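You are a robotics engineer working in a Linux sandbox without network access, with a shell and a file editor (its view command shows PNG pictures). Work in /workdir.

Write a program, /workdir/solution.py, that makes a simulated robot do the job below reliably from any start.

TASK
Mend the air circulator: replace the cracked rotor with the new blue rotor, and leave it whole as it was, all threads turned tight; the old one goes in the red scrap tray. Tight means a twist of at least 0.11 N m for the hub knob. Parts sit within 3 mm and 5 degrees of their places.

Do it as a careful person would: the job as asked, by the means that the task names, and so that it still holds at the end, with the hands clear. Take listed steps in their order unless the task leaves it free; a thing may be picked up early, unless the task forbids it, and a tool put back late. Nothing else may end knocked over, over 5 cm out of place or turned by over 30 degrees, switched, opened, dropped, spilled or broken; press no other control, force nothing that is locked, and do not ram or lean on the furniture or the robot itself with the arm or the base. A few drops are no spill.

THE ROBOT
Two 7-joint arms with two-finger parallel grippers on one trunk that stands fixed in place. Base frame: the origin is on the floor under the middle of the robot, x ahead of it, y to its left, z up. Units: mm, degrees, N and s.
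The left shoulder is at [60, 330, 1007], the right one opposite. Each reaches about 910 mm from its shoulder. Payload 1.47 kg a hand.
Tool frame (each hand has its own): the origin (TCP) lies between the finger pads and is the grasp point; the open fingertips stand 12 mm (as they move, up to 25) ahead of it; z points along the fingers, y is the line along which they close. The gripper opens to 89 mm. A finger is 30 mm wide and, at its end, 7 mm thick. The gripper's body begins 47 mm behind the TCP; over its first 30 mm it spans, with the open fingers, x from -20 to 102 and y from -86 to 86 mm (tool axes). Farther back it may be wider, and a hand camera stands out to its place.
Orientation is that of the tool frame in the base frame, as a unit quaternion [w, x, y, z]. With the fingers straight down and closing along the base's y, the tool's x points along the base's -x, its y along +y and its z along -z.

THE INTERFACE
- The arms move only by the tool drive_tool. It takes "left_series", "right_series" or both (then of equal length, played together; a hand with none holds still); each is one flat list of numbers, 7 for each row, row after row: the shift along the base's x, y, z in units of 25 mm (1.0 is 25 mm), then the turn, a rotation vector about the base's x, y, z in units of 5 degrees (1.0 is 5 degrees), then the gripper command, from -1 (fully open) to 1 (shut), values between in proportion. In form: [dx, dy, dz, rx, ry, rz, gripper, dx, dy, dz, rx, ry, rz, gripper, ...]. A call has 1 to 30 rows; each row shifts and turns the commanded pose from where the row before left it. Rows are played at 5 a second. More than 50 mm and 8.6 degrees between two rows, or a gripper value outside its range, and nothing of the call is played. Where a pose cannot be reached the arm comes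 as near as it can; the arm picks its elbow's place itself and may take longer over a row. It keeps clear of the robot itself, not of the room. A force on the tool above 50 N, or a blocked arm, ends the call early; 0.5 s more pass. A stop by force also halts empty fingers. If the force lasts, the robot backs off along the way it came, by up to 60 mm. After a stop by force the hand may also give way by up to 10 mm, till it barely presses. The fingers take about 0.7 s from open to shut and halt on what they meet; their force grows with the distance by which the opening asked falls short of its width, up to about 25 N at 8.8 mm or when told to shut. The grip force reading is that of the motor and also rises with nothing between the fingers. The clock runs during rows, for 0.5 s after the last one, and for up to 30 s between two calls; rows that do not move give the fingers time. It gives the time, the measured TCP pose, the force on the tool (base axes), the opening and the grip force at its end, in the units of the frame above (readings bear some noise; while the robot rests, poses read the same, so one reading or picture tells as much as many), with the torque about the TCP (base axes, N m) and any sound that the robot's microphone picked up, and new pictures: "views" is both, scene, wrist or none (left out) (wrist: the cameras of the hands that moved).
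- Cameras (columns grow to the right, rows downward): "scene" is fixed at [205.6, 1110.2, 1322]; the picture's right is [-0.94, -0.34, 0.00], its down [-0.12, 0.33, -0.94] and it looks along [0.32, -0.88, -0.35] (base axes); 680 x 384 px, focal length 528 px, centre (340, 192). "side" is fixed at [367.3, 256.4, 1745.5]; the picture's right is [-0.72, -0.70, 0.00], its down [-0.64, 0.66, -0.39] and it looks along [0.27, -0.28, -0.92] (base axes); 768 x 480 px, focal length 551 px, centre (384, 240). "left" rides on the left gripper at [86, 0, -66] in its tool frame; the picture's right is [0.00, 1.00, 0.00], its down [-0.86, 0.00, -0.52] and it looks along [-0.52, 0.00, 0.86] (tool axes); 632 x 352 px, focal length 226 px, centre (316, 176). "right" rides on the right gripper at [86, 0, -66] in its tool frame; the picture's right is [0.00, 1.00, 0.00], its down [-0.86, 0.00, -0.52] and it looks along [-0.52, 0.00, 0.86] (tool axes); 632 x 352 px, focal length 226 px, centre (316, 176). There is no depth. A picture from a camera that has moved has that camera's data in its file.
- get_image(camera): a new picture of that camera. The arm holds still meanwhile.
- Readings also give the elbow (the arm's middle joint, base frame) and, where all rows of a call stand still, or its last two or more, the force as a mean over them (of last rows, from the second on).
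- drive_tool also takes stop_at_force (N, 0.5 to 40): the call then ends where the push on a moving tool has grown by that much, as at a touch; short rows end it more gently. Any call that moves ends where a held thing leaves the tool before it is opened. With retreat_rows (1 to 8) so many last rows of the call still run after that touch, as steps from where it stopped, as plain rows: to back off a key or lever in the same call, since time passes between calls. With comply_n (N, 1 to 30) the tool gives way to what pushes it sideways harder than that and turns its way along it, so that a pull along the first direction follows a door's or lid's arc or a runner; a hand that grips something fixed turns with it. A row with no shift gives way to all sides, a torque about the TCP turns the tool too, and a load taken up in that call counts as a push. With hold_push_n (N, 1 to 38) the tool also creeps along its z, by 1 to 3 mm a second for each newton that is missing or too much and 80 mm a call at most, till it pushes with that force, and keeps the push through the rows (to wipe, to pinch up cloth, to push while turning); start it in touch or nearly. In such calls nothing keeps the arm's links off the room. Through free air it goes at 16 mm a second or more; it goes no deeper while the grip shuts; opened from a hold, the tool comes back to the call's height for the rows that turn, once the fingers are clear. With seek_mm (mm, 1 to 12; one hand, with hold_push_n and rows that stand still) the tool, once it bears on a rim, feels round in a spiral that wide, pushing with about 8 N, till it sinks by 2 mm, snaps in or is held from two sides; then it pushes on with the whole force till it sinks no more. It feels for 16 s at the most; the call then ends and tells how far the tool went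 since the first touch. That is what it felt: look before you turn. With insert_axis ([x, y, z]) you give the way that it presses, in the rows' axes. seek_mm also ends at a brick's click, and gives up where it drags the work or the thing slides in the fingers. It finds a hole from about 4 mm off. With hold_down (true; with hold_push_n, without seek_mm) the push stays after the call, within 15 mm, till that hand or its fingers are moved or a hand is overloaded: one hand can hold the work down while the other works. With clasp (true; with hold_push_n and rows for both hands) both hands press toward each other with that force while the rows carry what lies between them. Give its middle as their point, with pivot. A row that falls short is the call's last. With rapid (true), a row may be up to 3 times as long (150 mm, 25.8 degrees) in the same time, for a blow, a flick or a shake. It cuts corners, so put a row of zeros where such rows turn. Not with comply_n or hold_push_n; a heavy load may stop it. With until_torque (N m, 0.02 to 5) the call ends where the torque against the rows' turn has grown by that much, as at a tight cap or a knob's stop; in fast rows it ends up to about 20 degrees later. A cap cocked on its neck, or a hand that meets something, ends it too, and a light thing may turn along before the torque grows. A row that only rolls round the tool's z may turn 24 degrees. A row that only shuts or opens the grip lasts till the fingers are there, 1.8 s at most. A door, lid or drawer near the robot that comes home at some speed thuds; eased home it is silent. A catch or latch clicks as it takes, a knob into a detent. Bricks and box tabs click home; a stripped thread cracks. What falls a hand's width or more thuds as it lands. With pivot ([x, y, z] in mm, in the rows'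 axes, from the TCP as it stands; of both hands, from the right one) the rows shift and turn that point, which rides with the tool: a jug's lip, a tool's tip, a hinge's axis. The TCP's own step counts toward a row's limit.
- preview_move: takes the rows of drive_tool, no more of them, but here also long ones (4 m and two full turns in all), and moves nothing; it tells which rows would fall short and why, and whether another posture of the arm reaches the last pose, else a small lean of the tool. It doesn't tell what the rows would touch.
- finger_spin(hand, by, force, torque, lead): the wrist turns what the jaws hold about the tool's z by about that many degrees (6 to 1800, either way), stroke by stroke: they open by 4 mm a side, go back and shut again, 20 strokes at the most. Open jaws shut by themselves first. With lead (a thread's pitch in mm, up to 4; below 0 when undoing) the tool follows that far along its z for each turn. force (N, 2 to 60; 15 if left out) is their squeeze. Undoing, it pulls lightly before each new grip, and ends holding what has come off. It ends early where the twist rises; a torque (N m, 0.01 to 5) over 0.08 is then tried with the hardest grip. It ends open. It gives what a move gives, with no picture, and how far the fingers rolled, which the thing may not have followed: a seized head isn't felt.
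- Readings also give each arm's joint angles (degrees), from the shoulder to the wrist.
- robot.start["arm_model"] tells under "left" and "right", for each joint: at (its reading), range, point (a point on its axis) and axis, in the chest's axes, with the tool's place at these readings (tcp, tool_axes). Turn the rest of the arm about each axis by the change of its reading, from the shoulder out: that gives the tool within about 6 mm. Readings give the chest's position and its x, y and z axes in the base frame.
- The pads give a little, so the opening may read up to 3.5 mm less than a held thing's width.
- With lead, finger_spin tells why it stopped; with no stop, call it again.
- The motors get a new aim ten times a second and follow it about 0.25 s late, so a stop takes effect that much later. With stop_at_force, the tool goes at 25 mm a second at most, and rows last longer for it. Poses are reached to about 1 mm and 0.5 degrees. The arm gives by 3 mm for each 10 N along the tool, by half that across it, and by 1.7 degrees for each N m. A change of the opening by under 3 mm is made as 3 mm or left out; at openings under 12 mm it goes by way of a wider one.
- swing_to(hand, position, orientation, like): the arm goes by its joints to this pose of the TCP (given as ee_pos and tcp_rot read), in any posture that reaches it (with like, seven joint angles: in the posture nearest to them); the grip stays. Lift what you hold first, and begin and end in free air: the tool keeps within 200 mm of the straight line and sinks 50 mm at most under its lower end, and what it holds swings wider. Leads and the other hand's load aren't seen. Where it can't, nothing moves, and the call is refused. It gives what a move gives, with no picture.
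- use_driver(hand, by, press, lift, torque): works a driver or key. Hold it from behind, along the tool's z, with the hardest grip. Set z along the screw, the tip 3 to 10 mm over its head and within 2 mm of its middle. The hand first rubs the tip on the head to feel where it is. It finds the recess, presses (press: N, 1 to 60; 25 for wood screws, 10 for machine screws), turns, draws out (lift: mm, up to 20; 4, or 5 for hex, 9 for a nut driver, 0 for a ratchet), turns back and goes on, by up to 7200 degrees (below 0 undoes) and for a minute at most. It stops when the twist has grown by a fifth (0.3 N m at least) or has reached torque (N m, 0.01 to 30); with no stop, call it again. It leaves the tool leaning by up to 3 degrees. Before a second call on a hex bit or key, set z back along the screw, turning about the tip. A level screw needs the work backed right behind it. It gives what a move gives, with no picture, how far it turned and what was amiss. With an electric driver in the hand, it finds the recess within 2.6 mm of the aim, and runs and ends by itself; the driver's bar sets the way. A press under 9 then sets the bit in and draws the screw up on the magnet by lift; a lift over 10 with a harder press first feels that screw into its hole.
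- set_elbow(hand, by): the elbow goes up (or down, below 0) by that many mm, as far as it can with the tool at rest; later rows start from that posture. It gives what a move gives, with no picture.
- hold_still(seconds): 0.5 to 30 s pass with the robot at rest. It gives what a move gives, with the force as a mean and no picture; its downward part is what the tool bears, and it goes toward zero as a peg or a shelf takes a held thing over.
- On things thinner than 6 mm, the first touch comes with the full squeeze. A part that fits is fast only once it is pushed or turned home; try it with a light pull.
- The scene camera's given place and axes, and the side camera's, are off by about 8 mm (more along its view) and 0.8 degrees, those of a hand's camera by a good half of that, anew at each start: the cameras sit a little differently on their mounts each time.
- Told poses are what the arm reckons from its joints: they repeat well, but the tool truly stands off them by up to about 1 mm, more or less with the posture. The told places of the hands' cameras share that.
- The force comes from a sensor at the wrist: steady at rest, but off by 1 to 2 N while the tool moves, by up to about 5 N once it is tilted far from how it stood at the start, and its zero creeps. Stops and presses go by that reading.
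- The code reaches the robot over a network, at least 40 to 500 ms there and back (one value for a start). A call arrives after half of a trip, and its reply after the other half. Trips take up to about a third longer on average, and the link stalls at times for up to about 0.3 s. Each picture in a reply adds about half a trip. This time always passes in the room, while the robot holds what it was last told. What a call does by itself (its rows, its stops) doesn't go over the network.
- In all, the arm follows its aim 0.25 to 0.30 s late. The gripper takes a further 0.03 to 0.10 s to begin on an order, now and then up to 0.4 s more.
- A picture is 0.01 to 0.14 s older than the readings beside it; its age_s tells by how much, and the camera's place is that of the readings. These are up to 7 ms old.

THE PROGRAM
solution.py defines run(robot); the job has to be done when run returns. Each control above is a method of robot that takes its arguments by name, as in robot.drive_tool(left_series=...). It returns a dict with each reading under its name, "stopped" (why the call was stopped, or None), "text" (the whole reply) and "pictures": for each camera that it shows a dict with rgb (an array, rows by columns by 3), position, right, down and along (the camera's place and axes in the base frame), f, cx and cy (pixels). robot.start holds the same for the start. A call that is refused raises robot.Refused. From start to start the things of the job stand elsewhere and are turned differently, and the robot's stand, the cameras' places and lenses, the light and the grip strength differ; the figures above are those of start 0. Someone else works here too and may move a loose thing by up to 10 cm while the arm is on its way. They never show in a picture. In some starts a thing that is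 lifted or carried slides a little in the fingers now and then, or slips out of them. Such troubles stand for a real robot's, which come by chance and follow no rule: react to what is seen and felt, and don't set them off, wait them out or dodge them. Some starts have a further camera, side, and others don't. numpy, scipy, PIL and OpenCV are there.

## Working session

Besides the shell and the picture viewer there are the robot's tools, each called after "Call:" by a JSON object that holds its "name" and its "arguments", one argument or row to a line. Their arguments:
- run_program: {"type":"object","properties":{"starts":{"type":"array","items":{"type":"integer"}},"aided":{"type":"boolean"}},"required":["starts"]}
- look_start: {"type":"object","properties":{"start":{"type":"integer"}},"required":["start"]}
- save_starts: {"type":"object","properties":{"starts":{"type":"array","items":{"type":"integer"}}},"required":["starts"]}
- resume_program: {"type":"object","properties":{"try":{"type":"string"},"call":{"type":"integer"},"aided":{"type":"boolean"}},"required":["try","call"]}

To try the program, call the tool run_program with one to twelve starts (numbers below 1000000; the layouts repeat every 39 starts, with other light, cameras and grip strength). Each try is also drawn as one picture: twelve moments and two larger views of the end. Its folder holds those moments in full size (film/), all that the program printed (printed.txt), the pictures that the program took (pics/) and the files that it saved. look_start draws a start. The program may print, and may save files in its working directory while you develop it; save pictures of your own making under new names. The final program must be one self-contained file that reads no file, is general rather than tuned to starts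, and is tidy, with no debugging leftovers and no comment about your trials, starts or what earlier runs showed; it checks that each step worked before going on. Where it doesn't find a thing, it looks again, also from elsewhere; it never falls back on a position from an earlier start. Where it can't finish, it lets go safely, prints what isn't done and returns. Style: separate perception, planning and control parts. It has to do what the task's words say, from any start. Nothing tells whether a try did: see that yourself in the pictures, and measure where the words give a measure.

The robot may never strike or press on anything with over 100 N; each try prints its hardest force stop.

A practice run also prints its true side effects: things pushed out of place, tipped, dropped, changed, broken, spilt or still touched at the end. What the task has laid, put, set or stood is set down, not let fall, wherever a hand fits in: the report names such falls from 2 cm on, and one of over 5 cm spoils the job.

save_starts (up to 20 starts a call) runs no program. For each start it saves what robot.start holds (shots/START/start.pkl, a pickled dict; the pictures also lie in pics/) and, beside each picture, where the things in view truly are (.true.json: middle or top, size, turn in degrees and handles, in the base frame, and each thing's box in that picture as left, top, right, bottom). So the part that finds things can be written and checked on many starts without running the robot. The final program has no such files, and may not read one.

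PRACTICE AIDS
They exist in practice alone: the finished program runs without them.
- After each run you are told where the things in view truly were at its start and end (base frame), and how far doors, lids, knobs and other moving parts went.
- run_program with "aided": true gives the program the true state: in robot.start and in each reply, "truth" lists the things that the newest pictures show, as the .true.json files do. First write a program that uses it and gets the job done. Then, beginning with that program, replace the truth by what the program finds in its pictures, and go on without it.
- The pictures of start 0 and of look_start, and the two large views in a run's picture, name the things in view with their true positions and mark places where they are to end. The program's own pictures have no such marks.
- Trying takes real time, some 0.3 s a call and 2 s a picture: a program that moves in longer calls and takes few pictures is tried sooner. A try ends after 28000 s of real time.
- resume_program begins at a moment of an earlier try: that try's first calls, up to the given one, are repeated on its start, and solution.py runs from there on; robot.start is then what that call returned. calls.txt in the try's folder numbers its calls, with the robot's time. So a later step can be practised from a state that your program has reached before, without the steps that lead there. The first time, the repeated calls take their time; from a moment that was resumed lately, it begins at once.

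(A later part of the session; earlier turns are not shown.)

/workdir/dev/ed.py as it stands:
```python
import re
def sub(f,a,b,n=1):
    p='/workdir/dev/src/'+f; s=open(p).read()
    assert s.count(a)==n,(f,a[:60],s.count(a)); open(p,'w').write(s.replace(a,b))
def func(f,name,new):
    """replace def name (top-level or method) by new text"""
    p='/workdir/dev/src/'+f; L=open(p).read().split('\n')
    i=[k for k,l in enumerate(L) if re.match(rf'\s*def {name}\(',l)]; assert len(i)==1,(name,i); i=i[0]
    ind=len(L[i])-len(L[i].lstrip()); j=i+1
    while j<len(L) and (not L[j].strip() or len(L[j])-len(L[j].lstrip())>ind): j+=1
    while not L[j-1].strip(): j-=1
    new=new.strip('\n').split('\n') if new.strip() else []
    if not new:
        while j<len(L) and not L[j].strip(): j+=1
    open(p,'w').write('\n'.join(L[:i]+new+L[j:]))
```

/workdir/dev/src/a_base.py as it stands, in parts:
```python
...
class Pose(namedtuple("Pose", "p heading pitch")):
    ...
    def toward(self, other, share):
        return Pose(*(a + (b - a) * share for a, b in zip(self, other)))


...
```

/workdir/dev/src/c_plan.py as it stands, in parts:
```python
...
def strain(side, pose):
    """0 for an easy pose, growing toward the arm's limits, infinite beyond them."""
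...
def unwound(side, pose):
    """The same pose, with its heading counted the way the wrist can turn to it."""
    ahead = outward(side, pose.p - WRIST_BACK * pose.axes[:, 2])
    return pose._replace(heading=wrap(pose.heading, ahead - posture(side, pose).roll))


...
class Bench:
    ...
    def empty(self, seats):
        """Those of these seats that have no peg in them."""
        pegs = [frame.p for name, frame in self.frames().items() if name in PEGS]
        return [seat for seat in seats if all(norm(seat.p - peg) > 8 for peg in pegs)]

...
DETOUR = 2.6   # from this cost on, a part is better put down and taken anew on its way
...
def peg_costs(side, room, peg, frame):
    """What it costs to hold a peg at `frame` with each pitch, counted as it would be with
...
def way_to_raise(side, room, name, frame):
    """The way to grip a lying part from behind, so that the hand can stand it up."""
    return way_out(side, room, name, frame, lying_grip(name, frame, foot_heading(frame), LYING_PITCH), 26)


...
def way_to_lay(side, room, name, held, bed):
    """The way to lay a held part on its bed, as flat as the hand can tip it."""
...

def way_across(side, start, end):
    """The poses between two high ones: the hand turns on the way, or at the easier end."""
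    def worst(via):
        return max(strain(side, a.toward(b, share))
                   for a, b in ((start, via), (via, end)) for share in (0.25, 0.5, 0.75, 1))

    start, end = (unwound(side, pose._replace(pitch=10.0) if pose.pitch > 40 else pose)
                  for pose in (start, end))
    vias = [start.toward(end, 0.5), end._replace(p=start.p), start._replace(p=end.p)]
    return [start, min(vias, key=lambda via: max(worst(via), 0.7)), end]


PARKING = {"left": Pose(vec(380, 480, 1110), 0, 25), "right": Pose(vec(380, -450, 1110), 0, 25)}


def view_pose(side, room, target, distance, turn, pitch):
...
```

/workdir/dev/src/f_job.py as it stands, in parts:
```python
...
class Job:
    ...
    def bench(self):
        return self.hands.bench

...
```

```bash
        if not self.spin_knob(arm, -1800, "come off"):
            raise Trouble("the knob does not come off its thread")
        arm.way = arm.way.shifted(arm.pose.p - arm.way.grip.p)
        self.hands.lift(arm, "knob")

    def unscrew_knob(self):
        if "knob" in self.bench.fitted:
            self.spin_off_knob(self.grip_knob())
        if "knob" not in self.bench.loose:
            self.set_aside("knob", [[self.lead]], [self.lead])

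    def take_off_rotor(self):
        """Straight into the tray where an arm can do that well, else onto the board."""
        name = "old rotor"
        if name in self.bench.loose:
            return
        arm, floor = self.hands.carrier(name), self.bench.tray_floor()
        cost = (way_to_put(arm.side, self.bench.room(), name, arm.held, floor, None).cost if arm
                else self.way_to_tray().cost)
        if cost < 0.7 or cost < np.inf and (arm or not self.spot_for(name, [SHOULDERS], [self.lead])):
            self.hands.set_down(self.take_for(name, floor, SHOULDERS), floor)
        else:
            self.set_aside(name, [SHOULDERS, [self.lead]], [self.lead])

    # ---------------------------------------------------------------- putting together

    def fit_rotor(self):
        bench, hands, name = self.bench, self.hands, "new rotor"
        if name in bench.fitted:
            return
        seat = SEATS["rotor"]
        arm = self.fetch(name, bench.fan.carry(seat), [self.lead])
        pose = hands.line_up(arm, seat, 90)
        if hands.insert(arm, pose, SHAFT_TOP - ROTOR_SEAT) > 8:
            raise Trouble("the rotor does not go down the shaft")
        hands.let_go(arm, name, upright(seat.p, bench.fan.relate(pose.frame.carry(arm.held)).yaw), fitted=True)
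        hands.see(arm.look(), name)

    def screw_knob(self):
        bench, hands = self.bench, self.hands
        if "knob" in bench.fitted:
            arm = self.grip_knob()
        else:
            start = raised(SEATS["knob"], THREAD_LENGTH)
            arm = self.fetch("knob", bench.fan.carry(start), [self.lead])
            if hands.insert(arm, hands.line_up(arm, start, None), SHAFT_TOP - start.p[2]) > 2:
                raise Trouble("the knob does not go onto the shaft")
            arm.load, bench.fitted["knob"] = None, start
        tight = self.spin_knob(arm, 1800, "rose to the torque", torque=TIGHT)
        if not tight or bench.fitted["knob"].p[2] > KNOB_SEAT + 2.5:
            self.spin_off_knob(arm)
            raise Trouble("the knob does not run down its thread")
        bench.fitted["knob"] = SEATS["knob"]
        arm.open(PARTS["knob"].opening)

    def fit_guard(self):
        bench, hands, seat = self.bench, self.hands, SEATS["guard"]
        if "guard" in bench.fitted:
            return
        if not hands.carrier("guard"):
            hands.see(next(hands.lookouts(bench.fan.carry(seat).p, 200)), "motor")
        arm = self.fetch("guard", bench.fan.carry(seat), [self.lead])
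        if hands.insert(arm, hands.line_up(arm, seat, 360), 4.6) > 2:
            raise Trouble("the guard does not sit down on the motor")
        hands.let_go(arm, "guard", seat, fitted=True)
        hands.see(arm.look(), "guard")

    def fit_pegs(self):
        """Each into the lug that it came from, those first that need a detour."""
        bench, hands = self.bench, self.hands
        while pegs := [peg for peg in PEGS if peg not in bench.fitted or peg in bench.slack]:
            peg = next(itertools.chain(filter(hands.carrier, pegs), bench.slack), None) or max(
                pegs, key=lambda peg: (self.peg_costs(peg) + self.lug_costs(peg)).min())
            seat = LUG_SEATS[peg]
            if peg in bench.slack and norm(bench.fitted[peg].p - seat.p) < 2 * PEG_CATCH:
                self.press_peg_again(peg)
                continue
            source, target = self.peg_costs(peg), self.lug_costs(peg)
            if (source + target).min() < DETOUR or not self.change_grip(peg, source, target):
                self.fit_peg(self.take_peg(peg, source + target), seat)

    def lug_costs(self, peg):
        return self.peg_costs(peg, self.bench.fan.carry(LUG_SEATS[peg]))

    def change_grip(self, peg, source, target):
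        """Put a peg down where it can be taken with a grip that suits its lug better. Tells
        whether there was such a place."""
        bench, hands = self.bench, self.hands
        if source.min() == np.inf and not hands.carrier(peg):   # it lies the wrong way round
            arm = hands.use(self.lead)
            hands.grasp(arm, peg, way_to_shift(arm.side, bench.room(peg), peg, bench.frames()[peg]))
            hands.lift(arm, peg)
        arm = hands.carrier(peg)
        if arm and abs(holding(arm.held, upright(ORIGIN)).pitch) > 46:
            self.lay_aside(arm)
            return True
        sockets = bench.empty(bench.sockets())
        stations = sockets + bench.empty(bench.lugs())
        grips = [self.peg_costs(peg, station) for station in stations]
        costs = [(source + grip).min() + (grip + target).min() for grip in grips]
        if min(costs, default=np.inf) >= (source + target).min():
            return False
        best = int(np.argmin(costs))
        arm = self.take_peg(peg, source + grips[best])
        if best < len(sockets):
            hands.stand_in_socket(arm, stations[best])
        else:
            self.fit_peg(arm, bench.fan.relate(stations[best]), home=False)
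        return True

    def fit_peg(self, arm, seat, home=True):
        """Put the held peg into a lug. Unless it snaps home, it is left there slack."""
        peg, hands = arm.load, self.hands
        pose = hands.line_up(arm, seat, None)
        arm.heard = ""
        short = hands.insert(arm, pose, PEG_SHANK - 1, PEG_PUSH if home else 0)
        snapped = "snap" in arm.heard
        if not snapped:
            if short > PEG_CATCH + 4:
                raise Trouble(f"the {peg} does not go into the lug")
            self.bench.slack.add(peg)
        hands.let_go(arm, peg, seat if snapped else raised(seat, PEG_CATCH), fitted=True)

    def press_peg_again(self, peg):
        bench, hands = self.bench, self.hands
        arm, frame = hands.use(self.lead), bench.frames()[peg]
        pitch = PEG_PITCHES[self.peg_costs(peg).argmin()]
        hands.grasp(arm, peg, way_to_grip(arm.side, bench.room(peg), peg, frame, pitch))
        start, arm.heard = arm.pose, ""
        arm.press_home(PEG_PUSH)
        if "snap" not in arm.heard and not arm.drive([start.raised(4)], pace=1.0, stop_at_force=3):
            arm.way = arm.way.shifted(arm.pose.p - arm.way.grip.p)
            hands.lift(arm, peg)
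            raise Trouble(f"the {peg} does not snap home")
        bench.slack.remove(peg)
        hands.let_go(arm, peg, LUG_SEATS[peg], fitted=True)

    def scrap_rotor(self):
        name, floor = "old rotor", self.bench.tray_floor()
        if self.hands.carrier(name) or abs(self.bench.loose[name].p[2] - floor.p[2]) > 0.5:
            self.hands.set_down(self.fetch(name, floor, SHOULDERS), floor)


def run(robot):
    job = Job(robot)
    steps = job.steps()
    while steps and job.attempt(*steps[0]):
        steps.pop(0)
    job.finish()
    print("Not done: " + "; ".join(title for title, _ in steps) if steps else "The circulator is mended.")
E
python - <<'E'
from ed import *
sub('c_plan.py','''def plan_carry(''','''def pitches_for(name):
    """The pitches with which a part can be fitted: the knob is spun about the tool's axis."""
    return (0,) if name == "knob" else PITCHES


def plan_carry(''')
func('c_plan.py','plan_bed','''
def plan_bed(room, name, held, near, side):
    """A free spot where this arm can lay a held part and raise it again; or None."""
    best, least = None, 2.0
    for cost, spot in free_spots(room, name, near, [0])[:400:3]:
        for turn in (-110, -80, -50, 50, 80, 110) if cost < least - 0.3 else ():
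            bed = lying(name, spot.p, outward(side, spot.p) + turn)
            total = cost + way_to_raise(side, room, name, bed).cost
            if total < least:
                total += way_to_lay(side, room, name, held, bed).cost
            if total < least:
                best, least = bed, total
    return best
''')
sub('c_plan.py','best, least = None, 2.0','best, least = None, 5.0')
sub('e_skill.py','def lookouts(self, near):','def lookouts(self, near, first_distance=260):')
sub('e_skill.py','''        targets = [(near, 260, 0, 28)] + [(board.point((0, y, 0)), 380, 0, 30) for y in (-260, 0, 260)]
''','''        targets = [(near, first_distance, 0, 28)]
        targets += [(board.point((0, y, 0)), 380, 0, 30) for y in (-260, 0, 260)]
''')
func('d_ctrl.py','spin','''
    def spin(self, by, **options):
        """Turn the held knob along its thread. Tells why that ended."""
        stopped = self.call("finger_spin", hand=self.side, by=by, force=25,
                            lead=float(np.copysign(THREAD_PITCH, by)), **options)
        self.adopt()
        self.opening = 0.0 if self.width < PARTS["knob"].width + 3 else self.width
        return stopped or self.reply["text"]
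''')
sub('a_base.py','from functools import partial\n','')
E
python - <<'E'
s=open('/workdir/dev/mock.py').read()
s=s.replace("self.reply={'text':'heard: snap'}","self.heard=''")
s=s.replace("        if c=='insert': poses=[poses[-1].raised(3)]","        if c=='insert': poses=[poses[-1].raised(4)]\n        if o.get('hold_push_n',0)>10: self.heard='snap'")
s=s.replace("poses[-1].raised(6)","poses[-1].raised(8)")
s=s.replace("    Arm.spin=lambda s,by,**o:'come off rose to the torque'","    def spin(s,by,**o): s.pose=s.pose.raised(-8*np.sign(by)); s.aim=s.pose.frame; return 'come off rose to the torque'\n    Arm.spin=spin")
s=s.replace(".replace(' ',',').replace(',,',',').replace('[,','[')",".replace('[ ','[').replace('  ',' ').replace(' ',',')")
open('/workdir/dev/mock.py','w').write(s)
E
export OMP_NUM_THREADS=1 OPENBLAS_NUM_THREADS=1; python mock.py 'range(39)' > mock.txt 2>&1; grep -c . mock.txt; grep '!\|BED\|Error\|File' mock.txt | cut -c1-480; grep -o '[a-z]*:[lr][-0-9]*/[1-9][.0-9]*\|>[^ ]*[]A-Z][1-9]\.[0-9]' mock.txt | tr '\n' ' '; grep -o ' [0-9]*s$' mock.txt | tr -d '\n'
```

```text
39
7 sec:r-42/0.0 >S0.6 fir:r-42/0.0 >S0.4 thi:r-17/0.3 >BED0.8 gua:r0/0.0 >[71,76]0.0 kno:r0/0.0 >[115,-79]0.1 old:l0/0.0 >[73,334]0.2 new:r0/0.4 >F0.0 kno:r0/0.1 >F0.0 gua:r0/0.0 >F0.0 thi:r60/0.6 >F0.0 thi:r-10/0.0 >F0.3 sec:r-42/0.6 >F0.0 fir:r-42/0.4 >F0.0 12s
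8 fir:r20/1.8 >S0.1 sec:r20/1.0 >S0.1 thi:r0/0.0 >S0.0 gua:r14/0.0 >[,13,-290]0.1 kno:r0/1.0 >[-69,-190]0.1 !reach[r travel [692. -49. 954.] 30 0 [645.  89.  -6.]] !reach[r travel [692. -49. 954.] 30 0 [645.  89.  -6.]] !reach[r travel [692. -49. 954.] 30 0 [645.  89.  -6.]] !reach[r travel [692. -49. 954.] 30 0 [645.  89.  -6.]] old:l14/0.4 >[69,335]0.0 new:r14/0.4 >F0.0 kno:r0/0.1 >F1.1 gua:r14/0.1 >F0.0 fir:r20/0.1 >F1.8 sec:r20/0.1 >F1.0 thi:r0/0.0 >F0.0 17s
13 thi:r-42/0.1 >S0.4 sec:r-42/0.1 >S0.3 fir:r0/0.2 >BED0.4 !reach[r travel [700.  -3. 968.] -19 9 [648.  86.  49.]] gua:r0/0.1 !reach[r travel [700.  20. 956.] -23 10 [655.  88.  54.]] >[,71,-365]0.1 kno:r0/0.0 >[46,-63]0.1 old:r0/0.0 >[-69,,0]0.0 new:r8/0.0 >F0.1 kno:r0/0.1 >F0.0 gua:r0/0.1 >F0.1 fir:r60/0.2 !reach[r travel [695.  23. 956.] -23 10 [652.  88.  54.]] >F0.1 !reach[r travel [695.  23. 956.] -23 10 [652.  88.  54.]] fir:r0/0.1 >F0.2 thi:r-42/0.4 >F0.1 sec:r-42/0
15 sec:r-42/0.1 >S1.1 thi:r-42/0.1 >S0.5 fir:r10/0.0 >BED0.2 !reach[r travel [ 773. -188.  968.] -21 10 [646.  82.  35.]] gua:r14/0.1 !reach[r travel [ 793. -139.  956.] -37 10 [681.  87.  54.]] !reach[r travel [ 763. -162.  963.] -37 10 [649.  88.  53.]] >[,56,-366]0.2 kno:r0/0.0 >[-92,-364]0.0 old:r0/0.0 >[-115,,0]0.0 new:r8/0.3 >F0.0 kno:r0/0.0 >F0.0 gua:r14/0.2 >F0.1 fir:r60/0.2 !reach[r travel [ 774. -147.  959.] -28 10 [656.  86.  44.]] >F0.1 !reach[r travel [ 788. -135
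18 thi:r-42/0.0 >S0.1 fir:r-17/0.0 >S0.1 sec:r-30/0.3 >BED0.4 gua:r0/0.0 >[-28,-350]0.1 kno:r0/0.0 >[115,-79]0.0 old:l0/0.0 >[69,335]0.1 new:r0/0.0 >F0.0 kno:r0/0.0 >F0.0 gua:r0/0.1 >F0.0 thi:r-42/0.1 >F0.0 sec:r60/0.2 >F0.3 fir:r-17/0.1 >F0.0 12s
24 thi:r-17/0.2 >S0.2 sec:r0/0.1 >S0.2 fir:r-10/0.1 >BED0.4 !reach[r travel [699. -49. 968.] 41 2 [648.  91. -17.]] gua:r0/0.0 !reach[r travel [721.  34. 956.] -23 10 [679.  87.  54.]] !reach[r travel [694.   5. 963.] -23 10 [644.  82.  54.]] >[,14,-335]0.0 kno:r0/0.0 >[-92,48]0.1 old:l8/0.1 >[72,335]0.0 new:r14/0.2 >F0.1 kno:r0/0.1 >F0.0 gua:r0/0.0 >F0.0 fir:r60/0.2 !reach[r travel [704.  21. 959.] -18 9 [660.  88.  49.]] !!press the pegs home: the right hand cannot get the 
27 thi:r-42/0.1 >S0.5 sec:r-10/0.1 >S0.1 fir:r0/0.0 >S0.2 gua:r8/0.0 >[,56,-274]0.1 kno:r0/0.0 >[0,63]0.0 old:l14/0.2 >[69,336]0.1 new:r0/0.0 >F0.0 kno:r0/0.0 >F0.0 gua:r8/0.1 >F0.0 !!press the pegs home: the right hand cannot get at the third peg !!press the pegs home: the right hand cannot get at the third peg 11s
36 thi:r-42/0.1 >S0.6 sec:r-30/0.1 >S0.3 fir:r0/0.1 >BED0.6 gua:r8/0.0 >[,70,-365]0.0 kno:r0/0.0 >[-92,-364]0.2 old:r0/0.0 >[-23,16]0.0 new:r8/0.0 >F0.0 kno:r0/0.2 >F0.0 gua:r8/0.0 >F0.0 fir:r60/0.4 >F0.1 fir:r0/0.1 >F0.1 thi:r-42/0.6 >F0.1 sec:r-30/0.3 >F0.1 old:l8/0.0 >[69,335]0.0 18s
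fir:r20/1.8 sec:r20/1.0 kno:r0/1.0 >F1.1 >F1.8 >F1.0 >[,71,-366]1.0 >S1.1 sec:r-42/1.1 fir:r0/1.0 >S1.1 thi:r-42/1.1  14s 13s 17s 19s 12s 25s 11s 12s 17s 11s 12s 9s 10s 13s 10s 16s 9s 14s 12s 11s 12s 23s 17s 11s 11s 11s 17s 11s 11s 17s 12s 20s 20s 15s 15s 14s 18s 12s 19s
```

```bash
cd /workdir/dev; python - <<'E'
from ed import *
func('c_plan.py','way_across','''
def way_across(side, start, end):
    """The poses between two high ones. The hand turns on the way or at one of the ends, as
    is easiest; if it leans far, it may come upright meanwhile."""
    def worst(path):
        path = [start, *path, end]
        return max(0.7, *(strain(side, a.toward(b, share))
                          for a, b in zip(path, path[1:]) for share in (0.25, 0.5, 0.75, 1)))

    starts, ends = ([unwound(side, pose._replace(pitch=pitch))
                     for pitch in ((10, 35, pose.pitch) if pose.pitch > 40 else [pose.pitch])]
                    for pose in (start, end))
    return min(([a, via, b] for a in starts for b in ends
                for via in (a.toward(b, 0.5), b._replace(p=a.p), a._replace(p=b.p))), key=worst)
''')
sub('c_plan.py','''            total = cost + way_to_raise(side, room, name, bed).cost
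            if total < least:
                total += way_to_lay(side, room, name, held, bed).cost
''','''            way = way_to_raise(side, room, name, bed)
            total = cost + way.cost
            if total < least:
                total += strain(side, way.high._replace(pitch=10)) + way_to_lay(side, room, name, held, bed).cost
''')
sub('f_job.py','''            peg = next(itertools.chain(filter(hands.carrier, pegs), bench.slack), None) or max(
                pegs, key=lambda peg: (self.peg_costs(peg) + self.lug_costs(peg)).min())
''','''            peg = next(itertools.chain(filter(hands.carrier, pegs), bench.slack), None) or min(pegs, key=self.turn_of)
''')
sub('f_job.py','''    def lug_costs(self, peg):''','''    def turn_of(self, peg):
        """The lower, the sooner a peg goes back: a detour needs the other lugs empty."""
        source = self.peg_costs(peg)
        cost = (source + self.lug_costs(peg)).min()
        return -1 if self.bench.loose[peg].tilt > 45 or cost >= DETOUR > source.min() else cost

    def lug_costs(self, peg):''')
sub('f_job.py','''"""Each into the lug that it came from, those first that need a detour."""''','''"""Each into the lug that it came from."""''')
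E
export OMP_NUM_THREADS=1 OPENBLAS_NUM_THREADS=1; python mock.py '[7,13,15,18,24,27,36]' 2>&1 | cut -c1-700
```

```text
7 sec:r-42/0.0 >S0.6 fir:r-42/0.0 >S0.4 thi:r-17/0.3 >BED0.8 gua:r0/0.0 >[71,76]0.0 kno:r0/0.0 >[115,-79]0.1 old:l0/0.0 >[73,334]0.2 new:r0/0.4 >F0.0 kno:r0/0.1 >F0.0 gua:r0/0.0 >F0.0 thi:r60/0.6 >F0.0 thi:r-10/0.0 >F0.3 fir:r-42/0.4 >F0.0 sec:r-42/0.6 >F0.0 17s
13 thi:r-42/0.1 >S0.4 sec:r-42/0.1 >S0.3 fir:r0/0.2 >BED0.6 gua:r0/0.1 >[,71,-365]0.1 kno:r0/0.0 >[46,-63]0.1 old:r0/0.0 >[-69,,0]0.0 new:r8/0.0 >F0.1 kno:r0/0.1 >F0.0 gua:r0/0.1 >F0.1 fir:r60/0.4 >F0.1 fir:r0/0.1 >F0.2 sec:r-42/0.3 >F0.1 thi:r-42/0.4 >F0.1 old:l0/0.0 >[71,334]0.1 20s
15 sec:r-42/0.1 >S1.1 thi:r-42/0.1 >S0.5 fir:r10/0.0 >BED0.3 gua:r14/0.1 >[,56,-366]0.2 kno:r0/0.0 >[-115,-380]0.1 old:r0/0.0 >[-115,,0]0.0 new:r8/0.3 >F0.0 kno:r0/0.1 >F0.0 gua:r14/0.2 >F0.1 fir:r60/0.3 >F0.1 fir:r10/0.1 >F0.0 thi:r-42/0.5 >F0.1 sec:r-42/1.1 >F0.1 old:l14/0.1 >[69,335]0.1 20s
18 thi:r-42/0.0 >S0.1 fir:r-17/0.0 >S0.1 sec:r-30/0.3 >BED0.4 gua:r0/0.0 >[-28,-350]0.1 kno:r0/0.0 >[115,-79]0.0 old:l0/0.0 >[69,335]0.1 new:r0/0.0 >F0.0 kno:r0/0.0 >F0.0 gua:r0/0.1 >F0.0 sec:r60/0.2 >F0.3 fir:r-17/0.1 >F0.0 thi:r-42/0.1 >F0.0 14s
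24 thi:r-17/0.2 >S0.2 sec:r0/0.1 >S0.2 fir:r-10/0.1 >BED0.4 gua:r0/0.0 >[,14,-335]0.0 kno:r0/0.0 >[-115,,48]0.0 old:l8/0.1 >[72,335]0.0 new:r14/0.2 >F0.1 kno:r0/0.0 >F0.0 gua:r0/0.0 >F0.0 fir:r60/0.2 !!press the pegs home: the right hand cannot get the first peg to its place !!press the pegs home: the right hand cannot get the first peg to its place 11s
27 thi:r-42/0.1 >S0.5 sec:r-10/0.1 >S0.1 fir:r0/0.0 >S0.2 gua:r8/0.0 >[,56,-274]0.1 kno:r0/0.0 >[0,63]0.0 old:l14/0.2 >[69,336]0.1 new:r0/0.0 >F0.0 kno:r0/0.0 >F0.0 gua:r8/0.1 >F0.0 fir:r0/0.2 >F0.0 sec:r-10/0.1 >F0.1 thi:r-42/0.5 >F0.1 14s
36 thi:r-42/0.1 >S0.6 sec:r-30/0.1 >S0.3 fir:r0/0.1 >BED0.6 gua:r8/0.0 >[,70,-365]0.0 kno:r0/0.0 >[-92,-364]0.2 old:r0/0.0 >[-23,16]0.0 new:r8/0.0 >F0.0 kno:r0/0.2 >F0.0 gua:r8/0.0 >F0.0 fir:r60/0.4 >F0.1 fir:r0/0.1 >F0.1 sec:r-30/0.3 >F0.1 thi:r-42/0.6 >F0.1 old:l8/0.0 >[69,335]0.0 22s
```

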